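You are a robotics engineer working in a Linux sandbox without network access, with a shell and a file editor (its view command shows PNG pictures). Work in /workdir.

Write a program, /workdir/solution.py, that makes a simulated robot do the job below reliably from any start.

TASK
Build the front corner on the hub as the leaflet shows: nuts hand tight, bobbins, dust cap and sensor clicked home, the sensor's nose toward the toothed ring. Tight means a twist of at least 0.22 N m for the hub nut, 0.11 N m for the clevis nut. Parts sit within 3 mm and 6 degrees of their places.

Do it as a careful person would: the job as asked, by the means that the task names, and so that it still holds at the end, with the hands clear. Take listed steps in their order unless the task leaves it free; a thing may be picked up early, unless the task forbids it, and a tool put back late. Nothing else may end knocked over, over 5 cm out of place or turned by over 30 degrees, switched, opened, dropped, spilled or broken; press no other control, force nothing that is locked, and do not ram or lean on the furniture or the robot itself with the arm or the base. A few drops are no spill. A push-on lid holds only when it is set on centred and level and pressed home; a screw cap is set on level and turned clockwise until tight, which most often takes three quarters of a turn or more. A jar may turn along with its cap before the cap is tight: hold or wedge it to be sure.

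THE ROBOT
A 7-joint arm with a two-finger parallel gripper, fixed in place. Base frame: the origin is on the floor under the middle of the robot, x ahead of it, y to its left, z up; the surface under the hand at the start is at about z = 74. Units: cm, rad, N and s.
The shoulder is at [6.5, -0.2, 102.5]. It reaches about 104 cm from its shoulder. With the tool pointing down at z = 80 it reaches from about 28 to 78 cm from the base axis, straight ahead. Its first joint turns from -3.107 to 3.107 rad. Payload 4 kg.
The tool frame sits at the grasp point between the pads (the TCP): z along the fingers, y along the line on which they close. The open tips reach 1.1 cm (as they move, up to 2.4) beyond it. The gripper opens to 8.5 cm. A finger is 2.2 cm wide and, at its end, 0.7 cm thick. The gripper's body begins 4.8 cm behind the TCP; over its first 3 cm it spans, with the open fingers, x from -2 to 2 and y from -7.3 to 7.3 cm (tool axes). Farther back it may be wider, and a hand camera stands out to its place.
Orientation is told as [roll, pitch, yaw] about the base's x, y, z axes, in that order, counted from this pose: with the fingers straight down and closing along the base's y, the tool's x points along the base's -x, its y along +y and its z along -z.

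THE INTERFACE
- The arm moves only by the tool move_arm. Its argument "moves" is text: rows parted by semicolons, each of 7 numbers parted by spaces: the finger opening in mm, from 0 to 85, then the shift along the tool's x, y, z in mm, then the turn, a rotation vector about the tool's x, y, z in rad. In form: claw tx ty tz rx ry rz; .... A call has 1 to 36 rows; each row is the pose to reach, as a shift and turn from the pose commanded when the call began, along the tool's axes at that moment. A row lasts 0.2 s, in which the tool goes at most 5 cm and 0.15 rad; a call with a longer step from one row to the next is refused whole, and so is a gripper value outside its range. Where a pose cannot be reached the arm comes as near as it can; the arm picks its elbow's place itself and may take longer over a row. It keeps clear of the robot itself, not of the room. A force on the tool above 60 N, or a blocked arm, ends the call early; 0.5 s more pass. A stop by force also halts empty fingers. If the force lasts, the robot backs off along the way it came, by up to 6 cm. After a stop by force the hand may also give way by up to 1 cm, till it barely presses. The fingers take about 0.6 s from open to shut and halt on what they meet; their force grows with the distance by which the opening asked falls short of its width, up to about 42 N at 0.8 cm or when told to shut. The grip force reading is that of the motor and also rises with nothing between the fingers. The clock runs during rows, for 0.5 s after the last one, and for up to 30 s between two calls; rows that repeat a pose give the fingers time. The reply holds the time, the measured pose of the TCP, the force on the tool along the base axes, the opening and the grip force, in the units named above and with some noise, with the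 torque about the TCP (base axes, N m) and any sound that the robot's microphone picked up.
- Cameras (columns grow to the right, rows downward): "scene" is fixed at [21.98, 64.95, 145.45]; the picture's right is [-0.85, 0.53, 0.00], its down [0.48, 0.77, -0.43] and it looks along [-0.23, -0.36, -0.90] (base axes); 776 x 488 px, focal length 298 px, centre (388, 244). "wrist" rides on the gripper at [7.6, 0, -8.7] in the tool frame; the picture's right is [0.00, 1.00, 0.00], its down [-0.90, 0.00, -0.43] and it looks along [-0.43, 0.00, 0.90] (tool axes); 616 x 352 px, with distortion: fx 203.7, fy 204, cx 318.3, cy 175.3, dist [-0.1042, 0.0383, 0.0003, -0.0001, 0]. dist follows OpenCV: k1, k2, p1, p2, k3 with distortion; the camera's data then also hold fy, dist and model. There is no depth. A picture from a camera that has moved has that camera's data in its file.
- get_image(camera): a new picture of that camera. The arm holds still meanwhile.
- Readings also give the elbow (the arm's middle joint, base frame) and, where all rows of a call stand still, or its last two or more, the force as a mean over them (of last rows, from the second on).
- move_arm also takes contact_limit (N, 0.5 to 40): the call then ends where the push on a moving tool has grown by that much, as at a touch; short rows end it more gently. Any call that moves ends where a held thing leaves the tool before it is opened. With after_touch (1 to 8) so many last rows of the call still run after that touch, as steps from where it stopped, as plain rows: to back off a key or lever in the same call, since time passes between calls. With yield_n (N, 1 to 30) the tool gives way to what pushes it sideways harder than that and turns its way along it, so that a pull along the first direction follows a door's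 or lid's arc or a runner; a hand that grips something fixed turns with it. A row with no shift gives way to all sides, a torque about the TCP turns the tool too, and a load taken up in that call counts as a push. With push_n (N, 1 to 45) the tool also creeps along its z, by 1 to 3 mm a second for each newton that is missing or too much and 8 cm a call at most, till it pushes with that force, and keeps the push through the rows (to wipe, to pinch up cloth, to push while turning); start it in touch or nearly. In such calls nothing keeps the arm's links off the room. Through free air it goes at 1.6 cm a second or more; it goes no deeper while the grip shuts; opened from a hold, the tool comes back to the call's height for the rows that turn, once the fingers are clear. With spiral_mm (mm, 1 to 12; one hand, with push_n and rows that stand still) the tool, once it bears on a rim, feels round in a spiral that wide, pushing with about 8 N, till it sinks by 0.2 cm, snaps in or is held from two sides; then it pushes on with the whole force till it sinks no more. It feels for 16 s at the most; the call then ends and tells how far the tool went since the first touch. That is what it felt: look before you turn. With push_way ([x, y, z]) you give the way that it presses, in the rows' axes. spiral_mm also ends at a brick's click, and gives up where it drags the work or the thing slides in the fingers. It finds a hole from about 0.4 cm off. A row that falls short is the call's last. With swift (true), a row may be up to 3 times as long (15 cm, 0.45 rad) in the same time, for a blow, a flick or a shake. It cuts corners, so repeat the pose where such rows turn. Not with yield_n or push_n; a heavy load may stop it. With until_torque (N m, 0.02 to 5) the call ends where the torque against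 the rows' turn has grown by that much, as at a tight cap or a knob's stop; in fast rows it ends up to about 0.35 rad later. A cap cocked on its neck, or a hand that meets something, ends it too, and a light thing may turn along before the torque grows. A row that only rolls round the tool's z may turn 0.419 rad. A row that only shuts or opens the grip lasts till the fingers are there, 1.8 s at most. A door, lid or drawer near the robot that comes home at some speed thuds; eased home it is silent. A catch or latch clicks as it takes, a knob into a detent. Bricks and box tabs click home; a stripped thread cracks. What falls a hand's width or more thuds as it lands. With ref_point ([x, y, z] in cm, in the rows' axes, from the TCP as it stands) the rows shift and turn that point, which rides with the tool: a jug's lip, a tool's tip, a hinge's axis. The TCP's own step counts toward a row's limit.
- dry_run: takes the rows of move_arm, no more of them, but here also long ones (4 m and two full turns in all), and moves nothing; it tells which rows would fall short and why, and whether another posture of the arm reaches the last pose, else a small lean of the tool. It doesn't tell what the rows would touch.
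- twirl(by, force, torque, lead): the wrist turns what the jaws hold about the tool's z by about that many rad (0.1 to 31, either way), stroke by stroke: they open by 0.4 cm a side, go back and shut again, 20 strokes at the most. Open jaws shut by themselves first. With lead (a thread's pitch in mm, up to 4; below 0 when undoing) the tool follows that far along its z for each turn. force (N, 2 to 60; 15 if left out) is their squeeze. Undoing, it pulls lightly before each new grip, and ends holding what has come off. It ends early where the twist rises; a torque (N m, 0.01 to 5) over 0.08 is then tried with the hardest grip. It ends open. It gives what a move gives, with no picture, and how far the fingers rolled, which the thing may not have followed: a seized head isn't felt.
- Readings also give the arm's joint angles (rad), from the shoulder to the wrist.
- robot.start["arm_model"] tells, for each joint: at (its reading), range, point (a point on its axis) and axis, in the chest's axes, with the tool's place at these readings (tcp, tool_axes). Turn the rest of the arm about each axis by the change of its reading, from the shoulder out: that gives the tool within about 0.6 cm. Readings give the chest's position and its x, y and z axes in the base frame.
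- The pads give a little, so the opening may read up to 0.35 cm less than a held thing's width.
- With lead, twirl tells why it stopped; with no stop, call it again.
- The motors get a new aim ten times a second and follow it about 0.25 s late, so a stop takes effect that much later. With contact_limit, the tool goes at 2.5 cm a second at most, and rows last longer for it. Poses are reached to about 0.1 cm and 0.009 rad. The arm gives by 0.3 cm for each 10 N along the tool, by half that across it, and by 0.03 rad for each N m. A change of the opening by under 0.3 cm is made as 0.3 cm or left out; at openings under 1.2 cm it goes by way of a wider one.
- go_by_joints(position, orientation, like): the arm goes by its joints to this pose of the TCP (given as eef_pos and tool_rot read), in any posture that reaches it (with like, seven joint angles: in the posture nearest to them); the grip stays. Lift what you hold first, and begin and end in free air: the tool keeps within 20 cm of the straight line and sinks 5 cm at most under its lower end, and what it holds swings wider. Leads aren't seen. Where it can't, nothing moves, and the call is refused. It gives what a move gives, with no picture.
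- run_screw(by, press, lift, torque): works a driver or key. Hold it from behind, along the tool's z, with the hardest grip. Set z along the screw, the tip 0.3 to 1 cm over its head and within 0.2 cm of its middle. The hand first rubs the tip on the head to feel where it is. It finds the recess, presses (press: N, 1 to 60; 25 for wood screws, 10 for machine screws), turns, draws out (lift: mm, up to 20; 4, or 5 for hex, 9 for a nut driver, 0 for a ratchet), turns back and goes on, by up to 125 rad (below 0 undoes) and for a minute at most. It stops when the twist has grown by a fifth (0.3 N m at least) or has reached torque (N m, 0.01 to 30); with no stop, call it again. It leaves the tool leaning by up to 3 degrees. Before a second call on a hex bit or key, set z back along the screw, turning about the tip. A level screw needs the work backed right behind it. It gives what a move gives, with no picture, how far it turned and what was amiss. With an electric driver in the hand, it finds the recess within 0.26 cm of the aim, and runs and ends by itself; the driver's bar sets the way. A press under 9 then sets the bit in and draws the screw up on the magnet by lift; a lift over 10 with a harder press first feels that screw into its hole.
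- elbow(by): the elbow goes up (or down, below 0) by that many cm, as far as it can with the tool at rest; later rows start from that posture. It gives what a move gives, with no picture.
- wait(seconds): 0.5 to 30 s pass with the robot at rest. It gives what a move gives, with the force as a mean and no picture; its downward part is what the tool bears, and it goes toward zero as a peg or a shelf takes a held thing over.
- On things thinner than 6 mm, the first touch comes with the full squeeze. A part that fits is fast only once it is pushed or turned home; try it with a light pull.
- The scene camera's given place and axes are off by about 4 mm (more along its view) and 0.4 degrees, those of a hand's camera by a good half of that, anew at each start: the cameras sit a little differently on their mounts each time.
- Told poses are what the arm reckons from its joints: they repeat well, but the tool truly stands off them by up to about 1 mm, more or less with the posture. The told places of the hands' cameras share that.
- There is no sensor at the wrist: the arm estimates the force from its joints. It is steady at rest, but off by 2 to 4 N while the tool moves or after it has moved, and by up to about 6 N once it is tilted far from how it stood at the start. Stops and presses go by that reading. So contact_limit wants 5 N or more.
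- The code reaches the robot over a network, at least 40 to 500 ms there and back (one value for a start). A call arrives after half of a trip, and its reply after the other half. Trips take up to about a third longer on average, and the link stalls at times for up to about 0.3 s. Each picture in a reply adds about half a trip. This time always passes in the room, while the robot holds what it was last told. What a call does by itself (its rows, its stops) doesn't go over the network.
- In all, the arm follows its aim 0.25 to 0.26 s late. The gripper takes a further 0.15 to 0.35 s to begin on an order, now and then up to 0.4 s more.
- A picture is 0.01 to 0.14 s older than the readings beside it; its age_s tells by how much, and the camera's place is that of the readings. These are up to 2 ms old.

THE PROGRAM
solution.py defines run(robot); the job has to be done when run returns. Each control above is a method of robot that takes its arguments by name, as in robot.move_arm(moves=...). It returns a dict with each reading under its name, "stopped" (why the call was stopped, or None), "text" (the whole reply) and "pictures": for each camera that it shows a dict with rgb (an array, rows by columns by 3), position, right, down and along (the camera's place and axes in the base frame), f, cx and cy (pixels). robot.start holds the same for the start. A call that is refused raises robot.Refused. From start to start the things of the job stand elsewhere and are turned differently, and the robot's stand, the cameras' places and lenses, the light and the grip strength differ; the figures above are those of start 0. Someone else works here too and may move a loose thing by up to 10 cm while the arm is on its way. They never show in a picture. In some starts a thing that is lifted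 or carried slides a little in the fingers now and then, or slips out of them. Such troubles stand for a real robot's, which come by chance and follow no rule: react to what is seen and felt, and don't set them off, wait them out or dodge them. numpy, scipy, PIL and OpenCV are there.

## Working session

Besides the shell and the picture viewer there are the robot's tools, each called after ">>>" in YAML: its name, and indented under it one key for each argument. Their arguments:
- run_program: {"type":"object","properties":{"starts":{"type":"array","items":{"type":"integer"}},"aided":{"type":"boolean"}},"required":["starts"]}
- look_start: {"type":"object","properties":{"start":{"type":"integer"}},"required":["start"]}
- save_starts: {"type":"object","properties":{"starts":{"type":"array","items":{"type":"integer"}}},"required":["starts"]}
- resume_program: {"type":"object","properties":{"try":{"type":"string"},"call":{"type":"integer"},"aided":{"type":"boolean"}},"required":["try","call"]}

Start 0 reads:
clock: 0.0
eef_pos: [24.1, 39.17, 103.93]
tool_rot: [0.0, 0.0, 0.0]
wrist_force: [0.0, 0.0, 0.0]
ft_torque: [0.0, 0.0, 0.0]
width: 8.52
grip_force: 0.0
joint angles: [1.14, 0.305, 0.007, 1.513, -0.002, 1.323, 2.009]
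elbow: [11.82, 11.28, 142.59]
chest position: [0.01, -0.02, 102.48]
chest axes: [[1.0, 0.0002, 0.0], [-0.0002, 1.0, 0.0], [0.0, 0.0, 1.0]]
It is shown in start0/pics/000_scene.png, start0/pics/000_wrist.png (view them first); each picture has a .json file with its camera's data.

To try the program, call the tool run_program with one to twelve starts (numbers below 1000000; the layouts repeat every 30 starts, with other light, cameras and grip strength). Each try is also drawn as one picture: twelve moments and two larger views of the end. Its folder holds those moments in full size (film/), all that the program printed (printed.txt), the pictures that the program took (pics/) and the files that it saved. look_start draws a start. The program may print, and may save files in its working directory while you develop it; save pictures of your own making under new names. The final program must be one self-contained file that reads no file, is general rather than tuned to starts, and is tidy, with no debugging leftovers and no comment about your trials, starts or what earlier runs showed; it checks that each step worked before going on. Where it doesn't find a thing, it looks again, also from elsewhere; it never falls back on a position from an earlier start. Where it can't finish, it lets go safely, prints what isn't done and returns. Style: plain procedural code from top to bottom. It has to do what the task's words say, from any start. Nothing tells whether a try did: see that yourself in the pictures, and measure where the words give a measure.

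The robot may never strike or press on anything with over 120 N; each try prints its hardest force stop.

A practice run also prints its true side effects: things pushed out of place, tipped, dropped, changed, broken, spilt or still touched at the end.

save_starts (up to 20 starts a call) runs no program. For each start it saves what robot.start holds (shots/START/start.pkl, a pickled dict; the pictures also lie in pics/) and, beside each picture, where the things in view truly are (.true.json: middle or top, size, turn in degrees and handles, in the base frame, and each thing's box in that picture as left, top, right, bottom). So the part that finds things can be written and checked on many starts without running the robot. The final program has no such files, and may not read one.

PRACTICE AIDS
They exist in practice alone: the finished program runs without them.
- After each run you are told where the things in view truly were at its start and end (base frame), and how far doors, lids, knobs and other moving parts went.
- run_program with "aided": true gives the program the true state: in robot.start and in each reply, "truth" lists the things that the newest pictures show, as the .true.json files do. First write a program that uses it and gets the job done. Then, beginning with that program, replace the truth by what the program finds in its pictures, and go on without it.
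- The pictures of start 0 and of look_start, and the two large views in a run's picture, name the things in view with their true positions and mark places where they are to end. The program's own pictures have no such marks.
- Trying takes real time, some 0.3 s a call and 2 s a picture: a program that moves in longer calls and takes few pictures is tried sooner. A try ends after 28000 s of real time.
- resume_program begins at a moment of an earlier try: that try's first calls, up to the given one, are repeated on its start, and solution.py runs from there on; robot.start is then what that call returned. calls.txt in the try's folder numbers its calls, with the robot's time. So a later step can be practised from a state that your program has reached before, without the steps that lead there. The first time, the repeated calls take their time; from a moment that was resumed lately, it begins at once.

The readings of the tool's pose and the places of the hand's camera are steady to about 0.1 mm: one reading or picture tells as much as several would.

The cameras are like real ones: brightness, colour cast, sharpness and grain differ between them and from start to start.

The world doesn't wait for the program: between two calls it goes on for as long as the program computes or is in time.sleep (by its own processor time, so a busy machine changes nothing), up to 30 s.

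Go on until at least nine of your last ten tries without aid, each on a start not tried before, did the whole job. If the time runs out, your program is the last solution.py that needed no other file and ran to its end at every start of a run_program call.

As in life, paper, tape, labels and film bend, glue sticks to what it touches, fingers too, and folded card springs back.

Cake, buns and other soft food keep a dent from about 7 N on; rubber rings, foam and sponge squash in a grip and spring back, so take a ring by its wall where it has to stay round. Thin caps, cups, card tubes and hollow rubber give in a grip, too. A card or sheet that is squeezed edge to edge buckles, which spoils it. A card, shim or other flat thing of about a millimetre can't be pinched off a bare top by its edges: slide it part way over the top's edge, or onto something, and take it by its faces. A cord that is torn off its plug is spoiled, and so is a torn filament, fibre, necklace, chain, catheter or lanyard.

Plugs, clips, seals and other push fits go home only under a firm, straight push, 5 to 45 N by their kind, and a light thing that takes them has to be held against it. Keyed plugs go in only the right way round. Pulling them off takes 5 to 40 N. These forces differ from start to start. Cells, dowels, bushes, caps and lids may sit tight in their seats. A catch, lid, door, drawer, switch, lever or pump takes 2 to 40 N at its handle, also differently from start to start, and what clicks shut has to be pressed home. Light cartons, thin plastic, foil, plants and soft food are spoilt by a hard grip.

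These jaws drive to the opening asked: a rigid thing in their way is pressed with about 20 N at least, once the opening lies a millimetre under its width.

```bash
cd /workdir; ls -laR . | head -50; cat start0/pics/*.json; nproc; free -g; python3 -c "import cv2, scipy, numpy; print(cv2.__version__, scipy.__version__, numpy.__version__)"
```

```text
.:
total 16
drwxr-xr-x  4 agent agent 4096 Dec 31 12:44 .
drwxr-xr-x 22 root  root  4096 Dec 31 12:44 ..
drwxr-xr-x  2 agent agent 4096 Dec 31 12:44 pics
drwxr-xr-x  3 agent agent 4096 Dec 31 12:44 start0

./pics:
total 8
drwxr-xr-x 2 agent agent 4096 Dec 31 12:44 .
drwxr-xr-x 4 agent agent 4096 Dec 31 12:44 ..

./start0:
total 12
drwxr-xr-x 3 agent agent 4096 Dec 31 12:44 .
drwxr-xr-x 4 agent agent 4096 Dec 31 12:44 ..
drwxr-xr-x 2 agent agent 4096 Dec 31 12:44 pics

./start0/pics:
total 868
drwxr-xr-x 2 agent agent   4096 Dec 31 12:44 .
drwxr-xr-x 3 agent agent   4096 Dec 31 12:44 ..
-rw-r--r-- 1 agent agent    195 Jan  1  1970 000_scene.json
-rw-r--r-- 1 agent agent 532531 Jan  1  1970 000_scene.png
-rw-r--r-- 1 agent agent    274 Jan  1  1970 000_wrist.json
-rw-r--r-- 1 agent agent 335300 Jan  1  1970 000_wrist.png
{"position": [21.98, 64.95, 145.45], "right": [-0.847, 0.5315, 0.0], "down": [0.4802, 0.7652, -0.4288], "along": [-0.2279, -0.3632, -0.9034], "f": 297.8, "cx": 388.0, "cy": 244.0, "age_s": 0.123}{"position": [16.51, 39.22, 112.59], "right": [-0.0012, 1.0, -0.0009], "down": [0.9026, 0.0014, 0.4305], "along": [0.4305, -0.0003, -0.9026], "f": 203.7, "cx": 318.3, "cy": 175.3, "fy": 204.0, "dist": [-0.1042, 0.0383, 0.0003, -0.0001, 0], "model": "radial", "age_s": 0.045}2
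               total        used        free      shared  buff/cache   available
Mem:               3           0           3           0           0           3
Swap:              0           0           0
4.12.0 1.16.1 2.3.5
```

View /workdir/start0/pics/000_scene.png

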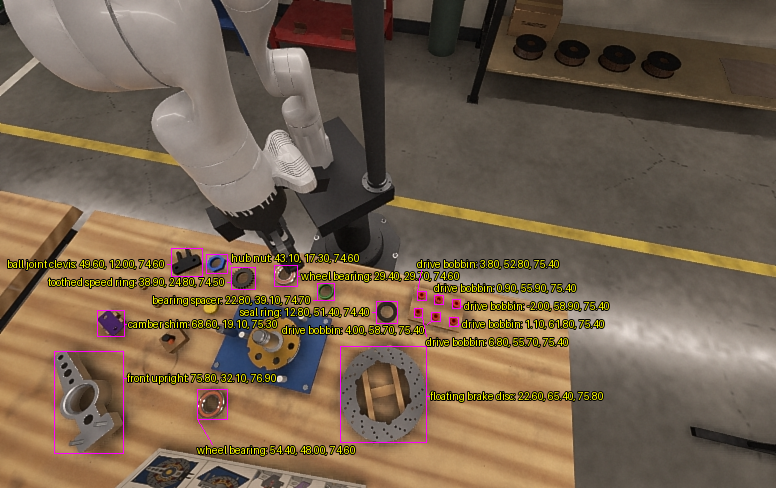

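View /workdir/start0/pics/000_wrist.png

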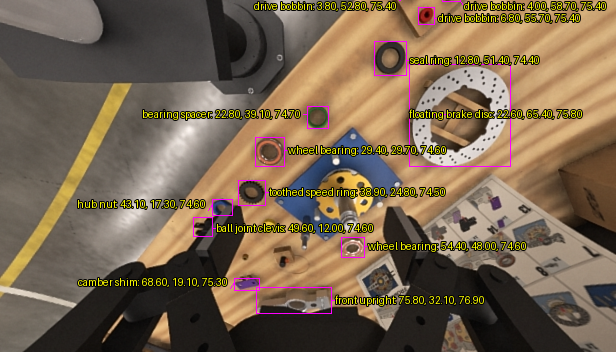

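>>> save_starts:
  starts: [0,1,2,3,4,5,6,7,8,9,10,11,12,13,14,15,16,17,18,19]

```text
shots/0: start.pkl, pics/000_scene.true.json, pics/000_wrist.true.json
shots/1: start.pkl, pics/000_scene.true.json, pics/000_wrist.true.json
shots/2: start.pkl, pics/000_scene.true.json, pics/000_wrist.true.json
shots/3: start.pkl, pics/000_scene.true.json, pics/000_wrist.true.json
shots/4: start.pkl, pics/000_scene.true.json, pics/000_wrist.true.json
shots/5: start.pkl, pics/000_scene.true.json, pics/000_wrist.true.json
shots/6: start.pkl, pics/000_scene.true.json, pics/000_wrist.true.json
shots/7: start.pkl, pics/000_scene.true.json, pics/000_wrist.true.json
shots/8: start.pkl, pics/000_scene.true.json, pics/000_wrist.true.json
shots/9: start.pkl, pics/000_scene.true.json, pics/000_wrist.true.json
shots/10: start.pkl, pics/000_scene.true.json, pics/000_wrist.true.json
shots/11: start.pkl, pics/000_scene.true.json, pics/000_wrist.true.json
shots/12: start.pkl, pics/000_scene.true.json, pics/000_wrist.true.json
shots/13: start.pkl, pics/000_scene.true.json, pics/000_wrist.true.json
shots/14: start.pkl, pics/000_scene.true.json, pics/000_wrist.true.json
shots/15: start.pkl, pics/000_scene.true.json, pics/000_wrist.true.json
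shots/16: start.pkl, pics/000_scene.true.json, pics/000_wrist.true.json
shots/17: start.pkl, pics/000_scene.true.json, pics/000_wrist.true.json
shots/18: start.pkl, pics/000_scene.true.json, pics/000_wrist.true.json
shots/19: start.pkl, pics/000_scene.true.json, pics/000_wrist.true.json
```

>>> look_start:
  start: 1

```text
clock: 0.0
eef_pos: [37.34, 4.88, 114.66]
tool_rot: [0.0, -0.001, -0.001]
wrist_force: [0.0, 0.0, 0.0]
ft_torque: [0.0, 0.0, 0.0]
width: 8.53
grip_force: 0.1
joint angles: [-1.012, 0.464, -1.792, 1.504, 0.459, 1.728, 2.412]
elbow: [14.61, -16.2, 140.41]
chest position: [-0.0, 0.01, 102.46]
chest axes: [[1.0, 0.0002, 0.0], [-0.0002, 1.0, 0.0], [0.0, 0.0, 1.0]]
pictures: runs/002_start1/pics/000_scene.png, runs/002_start1/pics/000_wrist.png
```

```bash
cd /workdir; cat shots/0/pics/000_scene.true.json; echo; cat shots/0/pics/000_wrist.true.json; echo; python3 -c "
import pickle
d=pickle.load(open('shots/0/start.pkl','rb'))
for k,v in d.items():
    if k=='pictures':
        for c,p in v.items():
            print(c,{a:(b if a!='rgb' else b.shape) for a,b in p.items()})
    else: print(k,v)
"; pip list 2>/dev/null; which gcc g++ cc clang
```

```text
{"time_s": 0.0, "things": [{"name": "floating brake disc", "centre": [22.6, 65.4, 75.8], "size": [18.0, 18.0, 0.5], "yaw": -20.0, "tilt": 0, "foot_top_z": [75.6, 76.1], "box": [340, 346, 426, 442]}, {"name": "seal ring", "centre": [12.8, 51.4, 74.4], "size": [5.0, 5.0, 0.8], "yaw": -176.0, "tilt": 0, "foot_top_z": [74.0, 74.8], "box": [376, 301, 397, 323]}, {"name": "wheel bearing", "centre": [29.4, 29.7, 74.6], "size": [5.5, 5.5, 1.3], "yaw": -55.0, "tilt": 0, "foot_top_z": [74.0, 75.3], "box": [274, 265, 297, 286]}, {"name": "bearing spacer", "centre": [22.8, 39.1, 74.7], "size": [3.9, 3.9, 1.4], "yaw":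 105.0, "tilt": 0, "foot_top_z": [74.0, 75.4], "box": [317, 283, 334, 300]}, {"name": "front upright", "centre": [75.8, 32.1, 76.9], "size": [21.9, 7.2, 5.9], "yaw": -79.0, "tilt": 0, "foot_top_z": [74.0, 79.9], "box": [54, 351, 123, 453]}, {"name": "wheel bearing", "centre": [54.4, 48.0, 74.6], "size": [5.5, 5.5, 1.3], "yaw": -110.0, "tilt": 0, "foot_top_z": [74.0, 75.3], "box": [197, 389, 227, 419]}, {"name": "toothed speed ring", "centre": [38.9, 24.8, 74.5], "size": [5.6, 5.6, 1.0], "yaw": -76.0, "tilt": 0, "foot_top_z": [74.0, 75.0], "box": [231, 267, 255, 289]}, {"name": "camber shim", "centre": [68.6, 19.1, 75.3], "size": [3.0, 6.6, 0.3], "yaw": 21.0, "tilt": 0, "foot_top_z": [75.2, 75.5], "box": [97, 310, 124, 336]}, {"name": "ball joint clevis", "centre": [49.6, 12.0, 74.6], "size": [6.0, 6.6, 1.2], "yaw": 87.0, "tilt": 0, "foot_top_z": [74.0, 75.2], "box": [171, 248, 202, 276]}, {"name": "drive bobbin", "centre": [-2.0, 58.9, 75.4], "size": [1.9, 1.9, 1.8], "yaw": -47.0, "tilt": 0, "foot_top_z": [74.5, 76.3], "box": [452, 299, 460, 308]}, {"name": "drive bobbin", "centre": [0.9, 55.9, 75.4], "size": [1.9, 1.9, 1.8], "yaw": -47.0, "tilt": 0, "foot_top_z": [74.5, 76.3], "box": [434, 295, 443, 304]}, {"name": "drive bobbin", "centre": [3.8, 52.8, 75.4], "size": [1.9, 1.9, 1.8], "yaw": -47.0, "tilt": 0, "foot_top_z": [74.5, 76.3], "box": [417, 291, 426, 300]}, {"name": "drive bobbin", "centre": [1.1, 61.8, 75.4], "size": [1.9, 1.9, 1.8], "yaw": -47.0, "tilt": 0, "foot_top_z": [74.5, 76.3], "box": [449, 317, 458, 326]}, {"name": "drive bobbin", "centre": [4.0, 58.7, 75.4], "size": [1.9, 1.9, 1.8], "yaw": -47.0, "tilt": 0, "foot_top_z": [74.5, 76.3], "box": [431, 312, 440, 321]}, {"name": "drive bobbin", "centre": [6.8, 55.7, 75.4], "size": [1.9, 1.9, 1.8], "yaw": -47.0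, "tilt": 0, "foot_top_z": [74.5, 76.3], "box": [414, 308, 422, 317]}, {"name": "hub nut", "centre": [43.1, 17.3, 74.6], "size": [4.1, 4.7, 1.2], "yaw": -36.0, "tilt": 0, "foot_top_z": [74.0, 75.2], "box": [206, 254, 227, 273]}]}
{"time_s": 0.0, "things": [{"name": "floating brake disc", "centre": [22.6, 65.4, 75.8], "size": [18.0, 18.0, 0.5], "yaw": -20.0, "tilt": 0, "foot_top_z": [75.6, 76.1], "box": [409, 64, 510, 166]}, {"name": "seal ring", "centre": [12.8, 51.4, 74.4], "size": [5.0, 5.0, 0.8], "yaw": -176.0, "tilt": 0, "foot_top_z": [74.0, 74.8], "box": [374, 41, 406, 75]}, {"name": "wheel bearing", "centre": [29.4, 29.7, 74.6], "size": [5.5, 5.5, 1.3], "yaw": -55.0, "tilt": 0, "foot_top_z": [74.0, 75.3], "box": [255, 137, 284, 166]}, {"name": "bearing spacer", "centre": [22.8, 39.1, 74.7], "size": [3.9, 3.9, 1.4], "yaw": 105.0, "tilt": 0, "foot_top_z": [74.0, 75.4], "box": [307, 106, 328, 128]}, {"name": "front upright", "centre": [75.8, 32.1, 76.9], "size": [21.9, 7.2, 5.9], "yaw": -79.0, "tilt": 0, "foot_top_z": [74.0, 79.9], "box": [256, 287, 331, 313]}, {"name": "wheel bearing", "centre": [54.4, 48.0, 74.6], "size": [5.5, 5.5, 1.3], "yaw": -110.0, "tilt": 0, "foot_top_z": [74.0, 75.3], "box": [341, 237, 364, 257]}, {"name": "toothed speed ring", "centre": [38.9, 24.8, 74.5], "size": [5.6, 5.6, 1.0], "yaw": -76.0, "tilt": 0, "foot_top_z": [74.0, 75.0], "box": [238, 180, 265, 205]}, {"name": "camber shim", "centre": [68.6, 19.1, 75.3], "size": [3.0, 6.6, 0.3], "yaw": 21.0, "tilt": 0, "foot_top_z": [75.2, 75.5], "box": [234, 278, 259, 290]}, {"name": "ball joint clevis", "centre": [49.6, 12.0, 74.6], "size": [6.0, 6.6, 1.2], "yaw": 87.0, "tilt": 0, "foot_top_z": [74.0, 75.2], "box": [193, 217, 212, 236]}, {"name": "drive bobbin", "centre": [-2.0, 58.9, 75.4], "size":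 [1.9, 1.9, 1.8], "yaw": -47.0, "tilt": 0, "foot_top_z": [74.5, 76.3]}, {"name": "drive bobbin", "centre": [0.9, 55.9, 75.4], "size": [1.9, 1.9, 1.8], "yaw": -47.0, "tilt": 0, "foot_top_z": [74.5, 76.3]}, {"name": "drive bobbin", "centre": [3.8, 52.8, 75.4], "size": [1.9, 1.9, 1.8], "yaw": -47.0, "tilt": 0, "foot_top_z": [74.5, 76.3], "box": [403, -20, 419, -1]}, {"name": "drive bobbin", "centre": [1.1, 61.8, 75.4], "size": [1.9, 1.9, 1.8], "yaw": -47.0, "tilt": 0, "foot_top_z": [74.5, 76.3]}, {"name": "drive bobbin", "centre": [4.0, 58.7, 75.4], "size": [1.9, 1.9, 1.8], "yaw": -47.0, "tilt": 0, "foot_top_z": [74.5, 76.3], "box": [442, -19, 460, 1]}, {"name": "drive bobbin", "centre": [6.8, 55.7, 75.4], "size": [1.9, 1.9, 1.8], "yaw": -47.0, "tilt": 0, "foot_top_z": [74.5, 76.3], "box": [418, 7, 434, 24]}, {"name": "hub nut", "centre": [43.1, 17.3, 74.6], "size": [4.1, 4.7, 1.2], "yaw": -36.0, "tilt": 0, "foot_top_z": [74.0, 75.2], "box": [212, 199, 232, 215]}]}
stopped None
text clock: 0.0
eef_pos: [24.1, 39.17, 103.93]
tool_rot: [0.0, 0.0, 0.0]
wrist_force: [0.0, 0.0, 0.0]
ft_torque: [0.0, 0.0, 0.0]
width: 8.52
grip_force: 0.0
joint angles: [1.14, 0.305, 0.007, 1.513, -0.002, 1.323, 2.009]
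elbow: [11.82, 11.28, 142.59]
chest position: [0.01, -0.02, 102.48]
chest axes: [[1.0, 0.0002, 0.0], [-0.0002, 1.0, 0.0], [0.0, 0.0, 1.0]]
clock 0.0
eef_pos [24.1, 39.17, 103.93]
tool_rot [0.0, 0.0, 0.0]
wrist_force [0.0, 0.0, 0.0]
ft_torque [0.0, 0.0, 0.0]
width 8.52
grip_force 0.0
joint angles [1.14, 0.305, 0.007, 1.513, -0.002, 1.323, 2.009]
elbow [11.82, 11.28, 142.59]
chest position [0.01, -0.02, 102.48]
chest axes [[1.0, 0.0002, 0.0], [-0.0002, 1.0, 0.0], [0.0, 0.0, 1.0]]
scene {'position': array([ 21.98,  64.95, 145.45]), 'right': array([-0.847 ,  0.5315,  0.    ]), 'down': array([ 0.4802,  0.7652, -0.4288]), 'along': array([-0.2279, -0.3632, -0.9034]), 'f': 297.8, 'cx': 388.0, 'cy': 244.0, 'age_s': 0.123, 'rgb': (488, 776, 3)}
wrist {'position': array([ 16.51,  39.22, 112.59]), 'right': array([-1.2e-03,  1.0e+00, -9.0e-04]), 'down': array([0.9026, 0.0014, 0.4305]), 'along': array([ 4.305e-01, -3.000e-04, -9.026e-01]), 'f': 203.7, 'cx': 318.3, 'cy': 175.3, 'fy': 204.0, 'dist': array([-1.042e-01,  3.830e-02,  3.000e-04, -1.000e-04,  0.000e+00]), 'model': 'radial', 'age_s': 0.045, 'rgb': (352, 616, 3)}
arm_model {'at': [1.1404, 0.30526, 0.00716, 1.51337, -0.00192, 1.32244, 2.00922], 'range': [[-3.05433, 3.05433], [-2.19911, 2.19911], [-3.05433, 3.05433], [0.03491, 2.53073], [-3.05433, 3.05433], [-2.04204, 2.04204], [-3.05433, 3.05433]], 'point': [[6.0, 0.0, -12.84], [6.49, -0.22, 0.0], [9.71, 5.26, 20.07], [11.77, 11.27, 40.13], [19.76, 29.84, 35.01], [24.09, 39.15, 32.42], [24.08, 39.16, 15.67]], 'axis': [[0.0, 0.0, 1.0], [-0.9088, 0.4173, 0.0], [-0.1254, -0.2731, -0.9538], [-0.9059, 0.4235, -0.0021], [-0.411, -0.878, 0.2454], [-0.9057, 0.4239, -0.0002], [-0.0004, -0.0004, 1.0]], 'slides': [False, False, False, False, False, False, False], 'tcp': [24.09, 39.17, 1.47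], 'tool_axes': [[-1.0, -0.0007, -0.0004], [-0.0007, 1.0, 0.0004], [0.0004, 0.0004, -1.0]]}which: no gcc in (/usr/local/sbin:/usr/local/bin:/usr/sbin:/usr/bin:/sbin:/bin)
which: no g++ in (/usr/local/sbin:/usr/local/bin:/usr/sbin:/usr/bin:/sbin:/bin)
which: no cc in (/usr/local/sbin:/usr/local/bin:/usr/sbin:/usr/bin:/sbin:/bin)
which: no clang in (/usr/local/sbin:/usr/local/bin:/usr/sbin:/usr/bin:/sbin:/bin)
```

View /workdir/runs/002_start1/pics/000_scene.png

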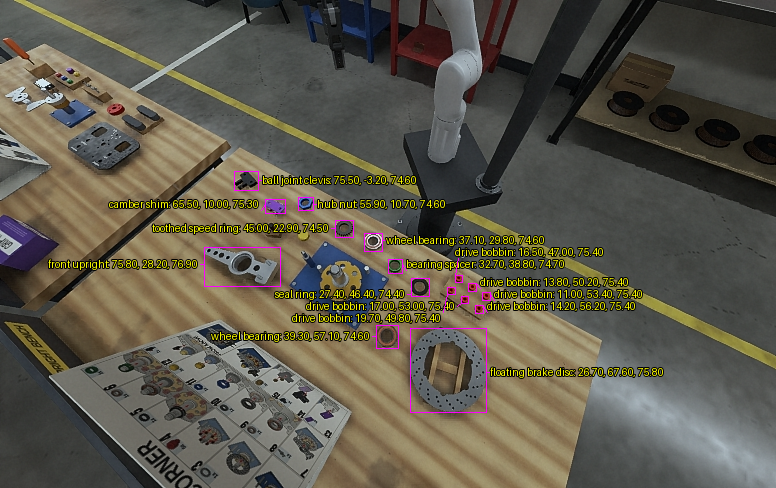

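View /workdir/runs/002_start1/pics/000_wrist.png

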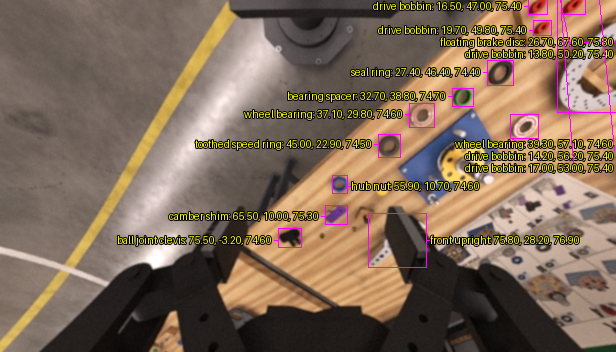

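>>> save_starts:
  starts: [20,21,22,23,24,25,26,27,28,29]

```text
shots/20: start.pkl, pics/000_scene.true.json, pics/000_wrist.true.json
shots/21: start.pkl, pics/000_scene.true.json, pics/000_wrist.true.json
shots/22: start.pkl, pics/000_scene.true.json, pics/000_wrist.true.json
shots/23: start.pkl, pics/000_scene.true.json, pics/000_wrist.true.json
shots/24: start.pkl, pics/000_scene.true.json, pics/000_wrist.true.json
shots/25: start.pkl, pics/000_scene.true.json, pics/000_wrist.true.json
shots/26: start.pkl, pics/000_scene.true.json, pics/000_wrist.true.json
shots/27: start.pkl, pics/000_scene.true.json, pics/000_wrist.true.json
shots/28: start.pkl, pics/000_scene.true.json, pics/000_wrist.true.json
shots/29: start.pkl, pics/000_scene.true.json, pics/000_wrist.true.json
```

```bash
cd /workdir; mkdir -p view; cat > mont.py <<'E'
import pickle, numpy as np, cv2, sys
for g in range(5):
    ims=[]
    for s in range(g*6,g*6+6):
        d=pickle.load(open(f'shots/{s}/start.pkl','rb'))
        im=d['pictures']['scene']['rgb'][:,:,::-1].copy()
        cv2.putText(im,str(s),(10,30),0,1,(0,255,255),2)
        ims.append(im)
        p=d['pictures']['scene']
        print(s,d['eef_pos'],d['tool_rot'],d['joint angles'],d['chest position'],p['position'],p['along'],p['f'],im.shape, d['pictures']['wrist']['f'],d['pictures']['wrist']['rgb'].shape)
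    ims=[cv2.resize(i,(776,488)) for i in ims]
    cv2.imwrite(f'view/m{g}.png',np.vstack([np.hstack(ims[i:i+2]) for i in (0,2,4)]))
E
python3 mont.py
```

```text
0 [24.1, 39.17, 103.93] [0.0, 0.0, 0.0] [1.14, 0.305, 0.007, 1.513, -0.002, 1.323, 2.009] [0.01, -0.02, 102.48] [ 21.98  64.95 145.45] [-0.2279 -0.3632 -0.9034] 297.8 (488, 776, 3) 203.7 (352, 616, 3)
1 [37.34, 4.88, 114.66] [0.0, -0.001, -0.001] [-1.012, 0.464, -1.792, 1.504, 0.459, 1.728, 2.412] [-0.0, 0.01, 102.46] [ 39.98  64.95 145.45] [-0.1049 -0.4318 -0.8958] 260.0 (488, 776, 3) 203.7 (352, 616, 3)
2 [16.39, 33.9, 109.26] [0.0, -0.002, -0.001] [1.25, 0.103, -0.023, 1.6, 0.003, 1.44, 1.868] [-0.0, 0.01, 102.48] [ 40.05 -49.9  129.51] [ 0.437   0.7651 -0.4729] 324.8 (488, 776, 3) 203.7 (352, 616, 3)
3 [38.14, 25.69, 111.38] [0.0, 0.0, 0.0] [0.635, 0.234, -0.049, 1.372, 0.01, 1.534, 2.459] [-0.0, -0.02, 102.47] [ 39.99 -64.89 145.5 ] [-0.0425  0.8493 -0.5262] 392.9 (488, 776, 3) 203.7 (352, 616, 3)
4 [31.44, 33.55, 104.28] [0.0, 0.0, 0.0] [0.908, 0.281, -0.014, 1.538, 0.003, 1.323, 2.218] [-0.01, -0.0, 102.48] [ 40.05 -49.92 145.43] [ 0.431   0.6053 -0.6692] 342.3 (488, 776, 3) 203.7 (352, 616, 3)
5 [37.65, -0.19, 113.44] [0.005, -0.004, 0.0] [-1.977, -0.476, -1.257, 1.548, -0.464, 1.733, -2.466] [-0.0, 0.01, 102.47] [ 21.98 -49.92 145.48] [-0.1489  0.6361 -0.7571] 323.1 (488, 776, 3) 203.7 (352, 616, 3)
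6 [6.82, 37.07, 106.99] [0.0, 0.0, 0.002] [1.531, 0.148, -0.016, 1.62, 0.002, 1.374, 1.595] [0.01, -0.01, 102.5] [ 39.99  64.98 145.44] [-0.1202 -0.1594 -0.9799] 260.0 (488, 776, 3) 203.7 (352, 616, 3)
7 [18.27, 32.88, 114.24] [0.0, 0.0, 0.0] [1.211, 0.087, 0.002, 1.459, 0.0, 1.595, 1.932] [0.0, -0.02, 102.48] [ 22.02  49.98 145.44] [ 0.1195 -0.1442 -0.9823] 298.1 (488, 776, 3) 203.7 (352, 616, 3)
8 [45.0, 9.41, 108.86] [0.0, 0.0, 0.0] [-0.574, 0.468, -1.276, 1.452, 0.447, 1.546, 2.461] [-0.0, -0.0, 102.48] [ 22.    64.74 145.12] [-0.0105 -0.5064 -0.8622] 260.0 (488, 776, 3) 203.7 (352, 616, 3)
9 [35.67, 11.97, 113.87] [0.0, 0.0, -0.002] [2.107, -0.302, 1.356, 1.578, 0.295, 1.627, 2.398] [-0.01, -0.0, 102.48] [ 22.08 -64.94 129.5 ] [ 0.6943  0.4742 -0.5413] 311.0 (488, 776, 3) 203.7 (352, 616, 3)
10 [4.68, 37.36, 109.4] [0.0, 0.0, 0.0] [1.583, 0.148, -0.023, 1.543, 0.003, 1.452, 1.534] [0.0, 0.02, 102.5] [ 40.01  64.96 145.45] [ 0.086  -0.2946 -0.9517] 260.0 (488, 776, 3) 203.7 (352, 616, 3)
11 [19.3, 32.33, 111.67] [0.002, -0.002, 0.0] [1.175, 0.084, -0.002, 1.545, 0.002, 1.511, 1.963] [0.0, -0.0, 102.47] [ 39.99 -49.9  129.46] [-0.153   0.8527 -0.4996] 395.3 (488, 776, 3) 203.7 (352, 616, 3)
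12 [22.94, 39.89, 107.93] [0.0, 0.001, 0.0] [1.134, 0.295, -0.044, 1.401, 0.012, 1.447, 1.963] [0.03, -0.02, 102.48] [ 40.05 -49.92 145.48] [ 0.3895  0.614  -0.6865] 336.8 (488, 776, 3) 203.7 (352, 616, 3)
13 [39.93, 22.8, 111.76] [0.0, 0.0, -0.002] [0.4, 0.239, -0.253, 1.361, 0.061, 1.548, 2.492] [0.02, 0.01, 102.48] [ 39.99  49.95 145.45] [-0.077  -0.4212 -0.9037] 260.0 (488, 776, 3) 203.7 (352, 616, 3)
14 [35.74, 28.87, 104.68] [0.0, 0.002, 0.0] [0.688, 0.267, -0.105, 1.545, 0.028, 1.333, 2.346] [0.01, -0.0, 102.49] [ 39.97 -49.9  145.5 ] [-0.2716  0.8333 -0.4814] 264.0 (488, 776, 3) 203.7 (352, 616, 3)
15 [37.5, 24.43, 114.72] [0.0, 0.0, 0.0] [0.611, 0.204, -0.058, 1.304, 0.012, 1.634, 2.473] [0.0, -0.01, 102.49] [ 39.96  64.96 145.46] [-0.3288 -0.3713 -0.8684] 338.7 (488, 776, 3) 203.7 (352, 616, 3)
16 [32.66, 32.4, 105.19] [0.002, 0.0, 0.003] [0.846, 0.272, -0.04, 1.52, 0.01, 1.347, 2.255] [0.0, 0.01, 102.47] [  5.05  50.02 129.46] [ 0.4391  0.2006 -0.8757] 260.0 (488, 776, 3) 203.7 (352, 616, 3)
17 [43.76, 32.44, 105.41] [0.0, -0.001, 0.0] [0.665, 0.459, -0.07, 1.236, 0.031, 1.447, 2.41] [0.0, -0.0, 102.48] [  5.04  49.96 145.45] [ 0.2988 -0.3329 -0.8944] 356.6 (488, 776, 3) 203.7 (352, 616, 3)
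18 [39.85, 22.92, 111.08] [0.0, 0.0, 0.0] [0.387, 0.241, -0.274, 1.381, 0.065, 1.527, 2.485] [0.01, 0.0, 102.49] [  5.04  49.97 145.46] [ 0.3752 -0.2606 -0.8896] 305.4 (488, 776, 3) 203.7 (352, 616, 3)
19 [43.38, 15.26, 113.13] [0.0, -0.002, 0.0] [-0.157, 0.291, -0.766, 1.323, 0.202, 1.604, 2.562] [0.01, 0.01, 102.47] [ 22.03 -64.88 129.49] [ 0.2716  0.9465 -0.1745] 333.4 (488, 776, 3) 203.7 (352, 616, 3)
20 [37.99, 31.25, 106.86] [-0.002, -0.002, 0.002] [0.771, 0.33, -0.002, 1.384, 0.002, 1.428, 2.37] [-0.02, -0.02, 102.48] [ 39.97 -49.9  129.44] [-0.1709  0.7982 -0.5776] 294.0 (488, 776, 3) 203.7 (352, 616, 3)
21 [23.97, 39.23, 106.32] [0.0, 0.0, 0.0] [1.136, 0.295, -0.002, 1.452, 0.0, 1.396, 2.004] [0.02, 0.0, 102.48] [ 39.98 -49.9  145.5 ] [-0.1393  0.8451 -0.5162] 328.7 (488, 776, 3) 203.7 (352, 616, 3)
22 [34.75, 28.57, 103.94] [0.0, 0.0, 0.002] [0.756, 0.246, -0.03, 1.595, 0.009, 1.3, 2.356] [-0.0, 0.01, 102.47] [ 40.    64.97 129.44] [-0.0419 -0.2314 -0.972 ] 260.0 (488, 776, 3) 203.7 (352, 616, 3)
23 [39.3, 14.56, 113.27] [0.0, -0.002, 0.002] [-0.34, 0.211, -0.946, 1.435, 0.171, 1.581, 2.552] [0.0, -0.01, 102.48] [ 22.01 -64.91 145.43] [ 0.0503  0.7095 -0.7029] 371.9 (488, 776, 3) 203.7 (352, 616, 3)
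24 [41.33, 23.32, 110.01] [0.0, 0.0, 0.0] [0.367, 0.281, -0.297, 1.368, 0.08, 1.504, 2.484] [-0.02, -0.0, 102.49] [ 40.02  49.99 145.44] [ 0.1153 -0.0963 -0.9886] 288.5 (488, 776, 3) 203.7 (352, 616, 3)
25 [44.16, -31.57, 105.31] [0.0, 0.002, 0.002] [-0.45, 0.463, 0.407, 1.26, -0.178, 1.454, -2.302] [-0.01, -0.02, 102.48] [  5.07  49.93 129.49] [ 0.5946 -0.555  -0.5817] 330.5 (488, 776, 3) 203.7 (352, 616, 3)
26 [41.93, 8.41, 113.0] [0.0, 0.0, 0.002] [-0.717, 0.459, -1.499, 1.422, 0.461, 1.672, 2.419] [0.01, -0.0, 102.48] [ 40.06 -49.91 129.46] [ 0.4712  0.7683 -0.4332] 305.1 (488, 776, 3) 203.7 (352, 616, 3)
27 [39.13, -24.1, 111.09] [0.0, 0.0, -0.002] [-0.234, 0.239, 0.534, 1.4, -0.12, 1.534, -2.384] [0.0, -0.01, 102.47] [ 40.08  64.94 145.5 ] [ 0.6538 -0.4767 -0.5877] 275.3 (488, 776, 3) 203.7 (352, 616, 3)
28 [45.87, -3.92, 104.68] [-0.002, -0.002, 0.002] [0.855, 0.607, 1.607, 1.623, -0.606, 1.546, -2.363] [0.02, -0.01, 102.49] [ 22.05  49.98 145.46] [ 0.4261 -0.1695 -0.8887] 260.0 (488, 776, 3) 203.7 (352, 616, 3)
29 [45.42, -6.96, 113.65] [0.0, 0.002, 0.0] [0.293, 0.222, 0.627, 1.351, -0.129, 1.613, -2.826] [0.0, -0.01, 102.47] [  5.04  64.91 145.48] [ 0.3842 -0.6719 -0.6332] 321.0 (488, 776, 3) 203.7 (352, 616, 3)
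```

View /workdir/view/m0.png

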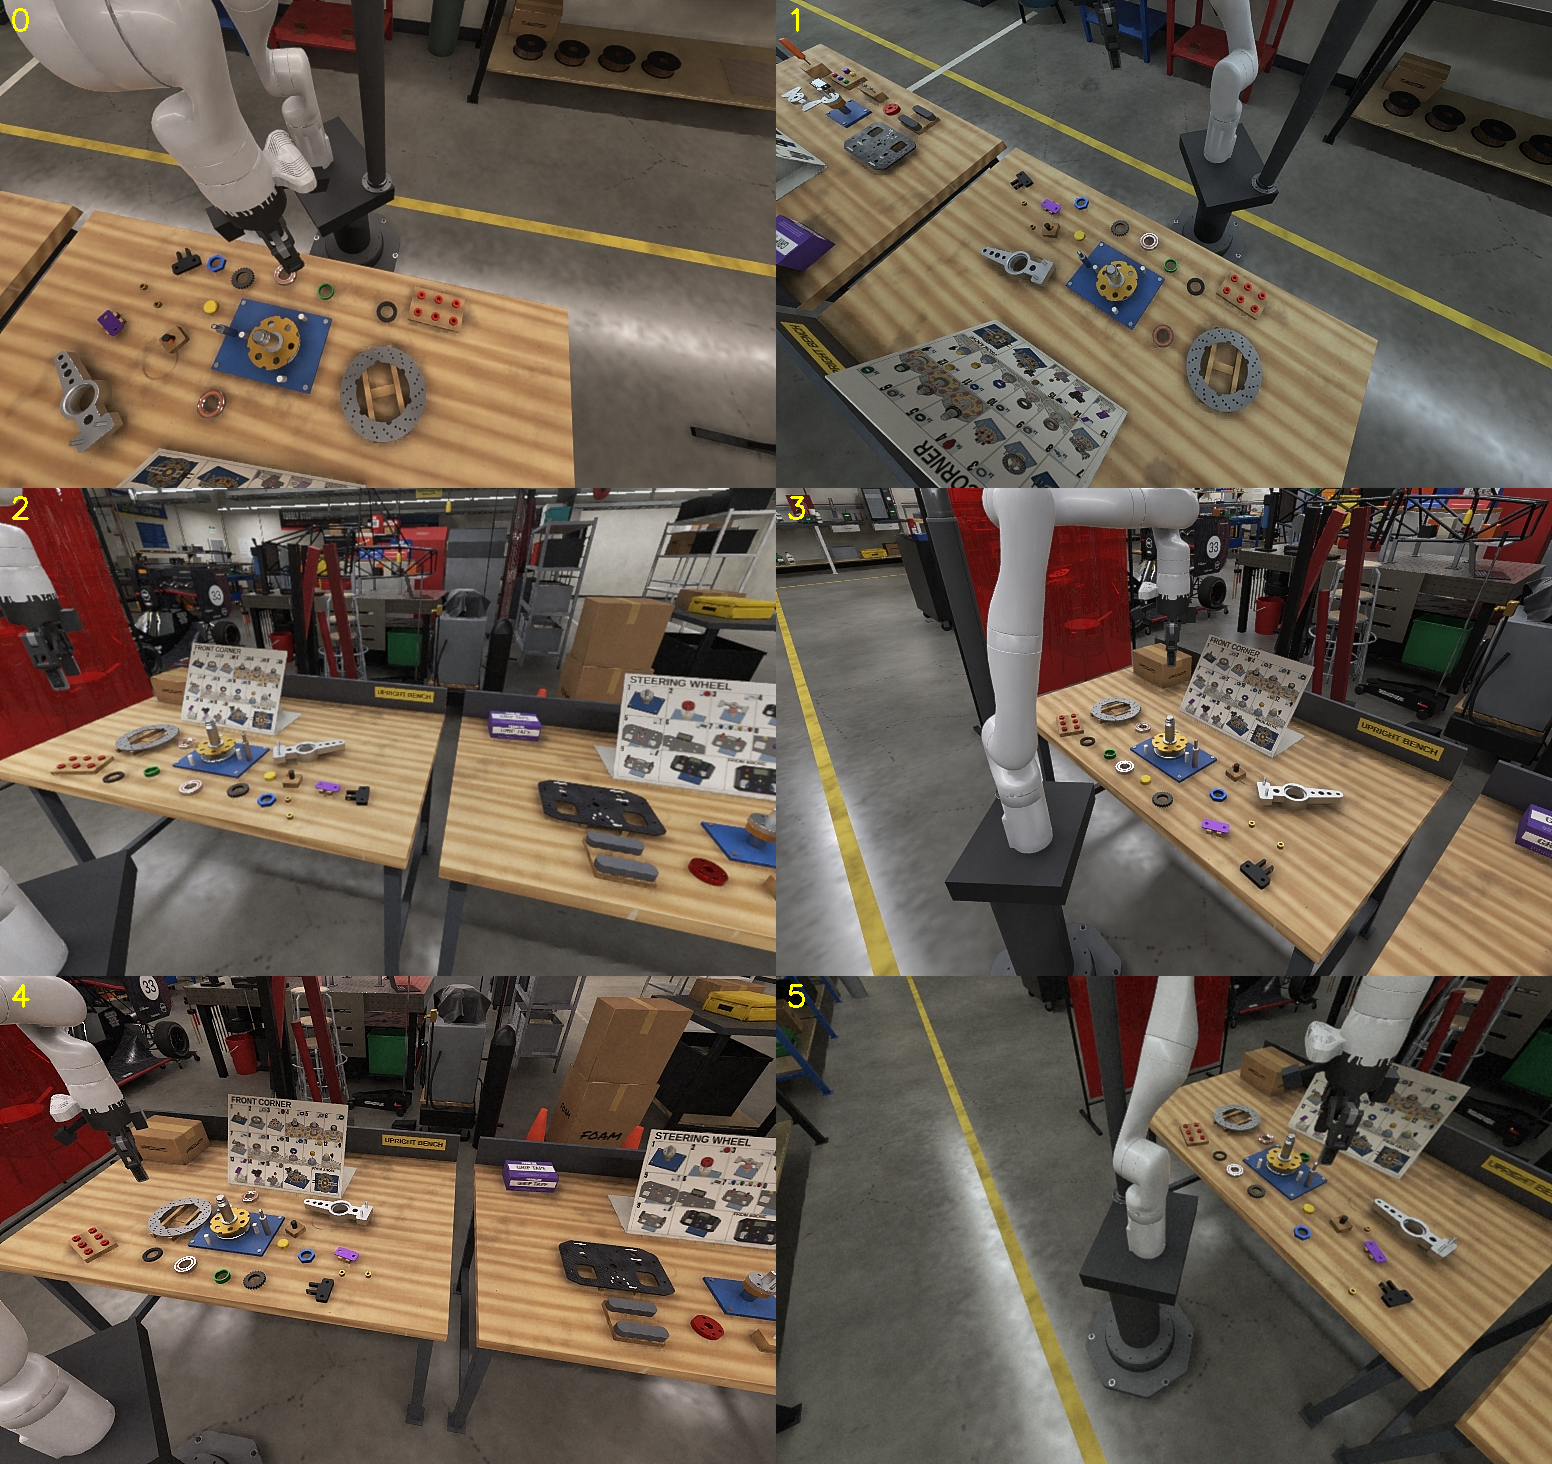

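View /workdir/view/m4.png

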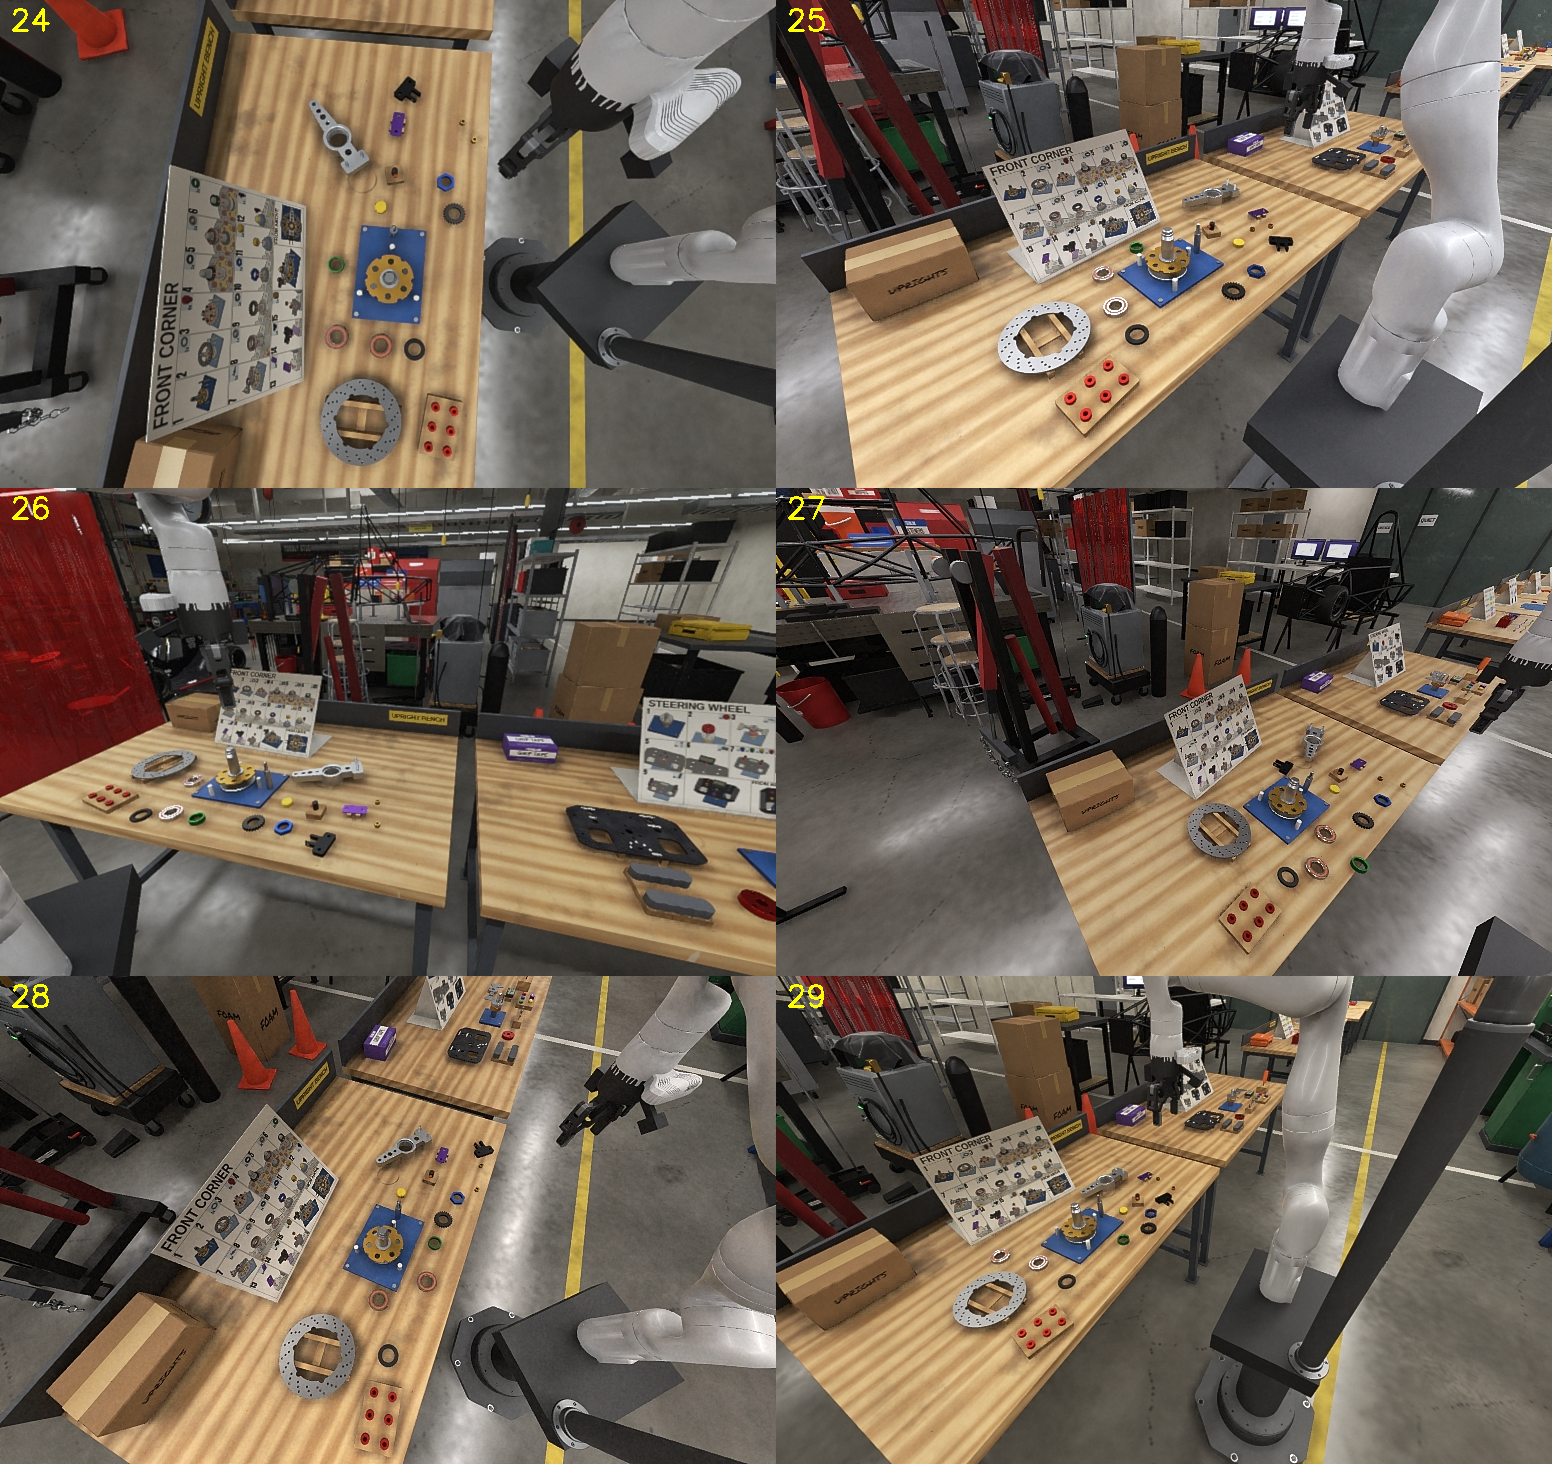

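```bash
cd /workdir; python3 - <<'E'
import json,collections
names=collections.Counter()
for s in range(30):
    T={}
    for c in ('scene','wrist'):
        j=json.load(open(f'shots/{s}/pics/000_{c}.true.json'))
        if set(j)-{'time_s','things'}: print(j.keys())
        for t in j['things']:
            T[(t['name'],tuple(t['centre']))]=t
    for t in T.values(): names[(t['name'],tuple(t['size']),tuple(t['foot_top_z']))]+=1
    print(s,' '.join(f"{t['name'].split()[-1][:4]}({t['centre'][0]:.0f},{t['centre'][1]:.0f})" for t in T.values() if 'bobbin' not in t['name']))
for k,v in sorted(names.items()): print(k,v)
E
```

```text
0 disc(23,65) ring(13,51) bear(29,30) spac(23,39) upri(76,32) bear(54,48) ring(39,25) shim(69,19) clev(50,12) nut(43,17)
1 disc(27,68) ring(27,46) bear(39,57) spac(33,39) upri(76,28) bear(37,30) ring(45,23) shim(66,10) clev(76,-3) nut(56,11)
2 disc(18,75) ring(10,55) bear(29,38) spac(20,52) upri(63,38) bear(29,65) ring(40,31) shim(61,19) clev(67,12) nut(46,22)
3 disc(16,63) ring(10,43) bear(28,52) spac(19,35) upri(73,16) bear(24,28) ring(36,15) shim(50,5) clev(59,-7) nut(51,17) cap(31,23) sens(57,27) nut(59,7) nut(65,0) rest(57,27) rest(50,5)
4 disc(33,52) ring(23,41) bear(30,31) spac(37,21) upri(74,26) bear(54,51) ring(43,16) shim(67,9) clev(56,3) nut(58,15)
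5 disc(24,67) ring(20,43) bear(36,56) spac(49,49) upri(75,21) bear(26,36) ring(34,28) shim(65,11) clev(68,-0) nut(47,14) cap(49,23) sens(58,20) nut(58,-2) nut(65,20)
6 disc(32,65) ring(34,36) bear(45,26) spac(30,30) upri(76,27) bear(46,58) ring(51,18) shim(79,8) clev(66,4) nut(56,9)
7 disc(15,73) ring(16,49) bear(39,62) spac(52,49) upri(67,34) bear(24,37) ring(32,28) shim(48,21) clev(67,1) nut(41,17)
8 disc(25,72) ring(16,50) bear(28,38) spac(55,36) upri(83,39) bear(51,59) ring(39,27) shim(62,18) clev(71,29) nut(44,21)
9 disc(54,37) ring(50,22) bear(35,17) spac(54,-12) upri(70,-25) bear(38,5) ring(38,-7) shim(48,-30) clev(44,-46) nut(43,-23)
10 disc(26,73) ring(22,53) bear(37,60) spac(52,21) upri(76,38) bear(48,69) ring(46,29) shim(72,14) clev(60,15) nut(66,25)
11 disc(32,71) ring(25,53) bear(42,58) spac(34,45) upri(86,31) bear(38,36) ring(46,27) shim(74,15) clev(64,8) nut(51,20)
12 disc(23,65) ring(15,42) bear(39,59) spac(29,22) upri(62,35) bear(24,34) ring(39,18) shim(71,18) clev(53,7) nut(47,14)
13 disc(22,69) ring(25,52) bear(19,43) spac(46,56) upri(56,34) bear(26,33) ring(36,26) shim(61,13) clev(72,24) nut(49,14)
14 disc(23,58) ring(19,41) bear(21,31) spac(57,24) upri(79,11) bear(34,46) ring(43,14) shim(65,13) clev(77,-4) nut(50,4) cap(51,16) sens(57,10) nut(69,2) nut(59,-4) rest(57,10) leaf(69,48)
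15 disc(16,74) ring(10,53) bear(48,55) spac(26,34) upri(66,23) bear(17,42) ring(33,27) shim(53,19) clev(66,2) nut(41,23)
16 disc(12,68) ring(12,45) bear(19,54) spac(24,61) upri(57,28) bear(20,30) ring(25,24) shim(54,13) clev(61,0) nut(39,16)
17 disc(25,54) ring(15,34) bear(23,29) spac(58,37) upri(74,25) bear(48,45) ring(38,15) shim(59,24) clev(48,4) nut(44,11)
18 disc(21,62) ring(18,43) bear(24,50) spac(44,4) upri(71,16) bear(30,23) ring(39,17) shim(62,9) clev(68,2) nut(48,10)
19 disc(18,72) ring(17,48) bear(28,60) spac(22,39) upri(61,27) bear(27,32) ring(35,26) shim(60,13) clev(71,33) nut(42,17) cap(44,26) sens(51,20) nut(48,9) nut(63,7) rest(52,20) rest(60,13)
20 disc(15,63) ring(11,41) bear(18,36) spac(30,52) upri(64,23) bear(28,31) ring(32,20) shim(62,7) clev(50,5) nut(41,12) cap(42,19) sens(55,14) nut(58,-3) nut(62,0) rest(55,14) leaf(68,52)
21 disc(26,70) ring(22,50) bear(43,63) spac(29,44) upri(69,32) bear(17,44) ring(40,30) shim(67,14) clev(74,9) nut(51,17)
22 disc(28,64) ring(23,47) bear(14,40) spac(60,42) upri(75,18) bear(27,36) ring(41,23) shim(65,9) clev(54,8) nut(46,13)
23 disc(58,38) ring(40,20) bear(52,23) spac(38,6) upri(63,-26) bear(66,7) ring(39,-11) shim(47,-30) clev(45,-43) nut(40,-25)
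24 disc(21,73) ring(24,54) bear(39,66) spac(52,56) upri(78,35) bear(30,60) ring(43,25) shim(71,20) clev(76,12) nut(51,21)
25 disc(54,38) ring(43,24) bear(52,22) spac(66,4) upri(71,-32) bear(63,18) ring(37,-1) shim(54,-36) clev(39,-27) nut(37,-11)
26 disc(21,66) ring(16,40) bear(24,36) spac(29,30) upri(66,30) bear(29,50) ring(42,21) shim(66,11) clev(54,5) nut(48,15)
27 disc(69,23) ring(50,18) bear(46,10) spac(40,0) upri(75,-36) bear(50,-2) ring(46,-16) shim(59,-40) clev(75,-16) nut(46,-29)
28 disc(28,66) ring(22,50) bear(35,34) spac(44,26) upri(79,22) bear(35,47) ring(50,20) shim(73,9) clev(71,-5) nut(55,13)
29 disc(71,42) ring(59,27) bear(71,26) spac(54,5) upri(80,-17) bear(83,30) ring(50,-4) shim(69,-31) clev(53,-21) nut(54,-11)
('ball joint clevis', (6.0, 6.6, 1.2), (74.0, 75.2)) 30
('bearing spacer', (3.9, 3.9, 1.4), (74.0, 75.4)) 30
('camber shim', (3.0, 6.6, 0.3), (75.2, 75.5)) 30
('clevis nut', (1.4, 1.6, 1.1), (74.0, 75.1)) 10
('drive bobbin', (1.9, 1.9, 1.8), (74.5, 76.3)) 151
('dust cap', (3.2, 3.2, 1.4), (74.0, 75.4)) 5
('floating brake disc', (18.0, 18.0, 0.5), (75.6, 76.1)) 30
('front upright', (21.9, 7.2, 5.9), (74.0, 79.9)) 30
('hub nut', (4.1, 4.7, 1.2), (74.0, 75.2)) 30
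('leaflet', (42.0, 19.3, 26.5), (74.0, 100.5)) 2
('seal ring', (5.0, 5.0, 0.8), (74.0, 74.8)) 30
('sensor rest', (4.3, 4.3, 1.7), (74.0, 75.7)) 4
('shim rest', (3.6, 4.0, 1.2), (74.0, 75.2)) 2
('speed sensor', (2.2, 1.6, 3.6), (74.5, 78.1)) 5
('toothed speed ring', (5.6, 5.6, 1.0), (74.0, 75.0)) 30
('wheel bearing', (5.5, 5.5, 1.3), (74.0, 75.3)) 60
```

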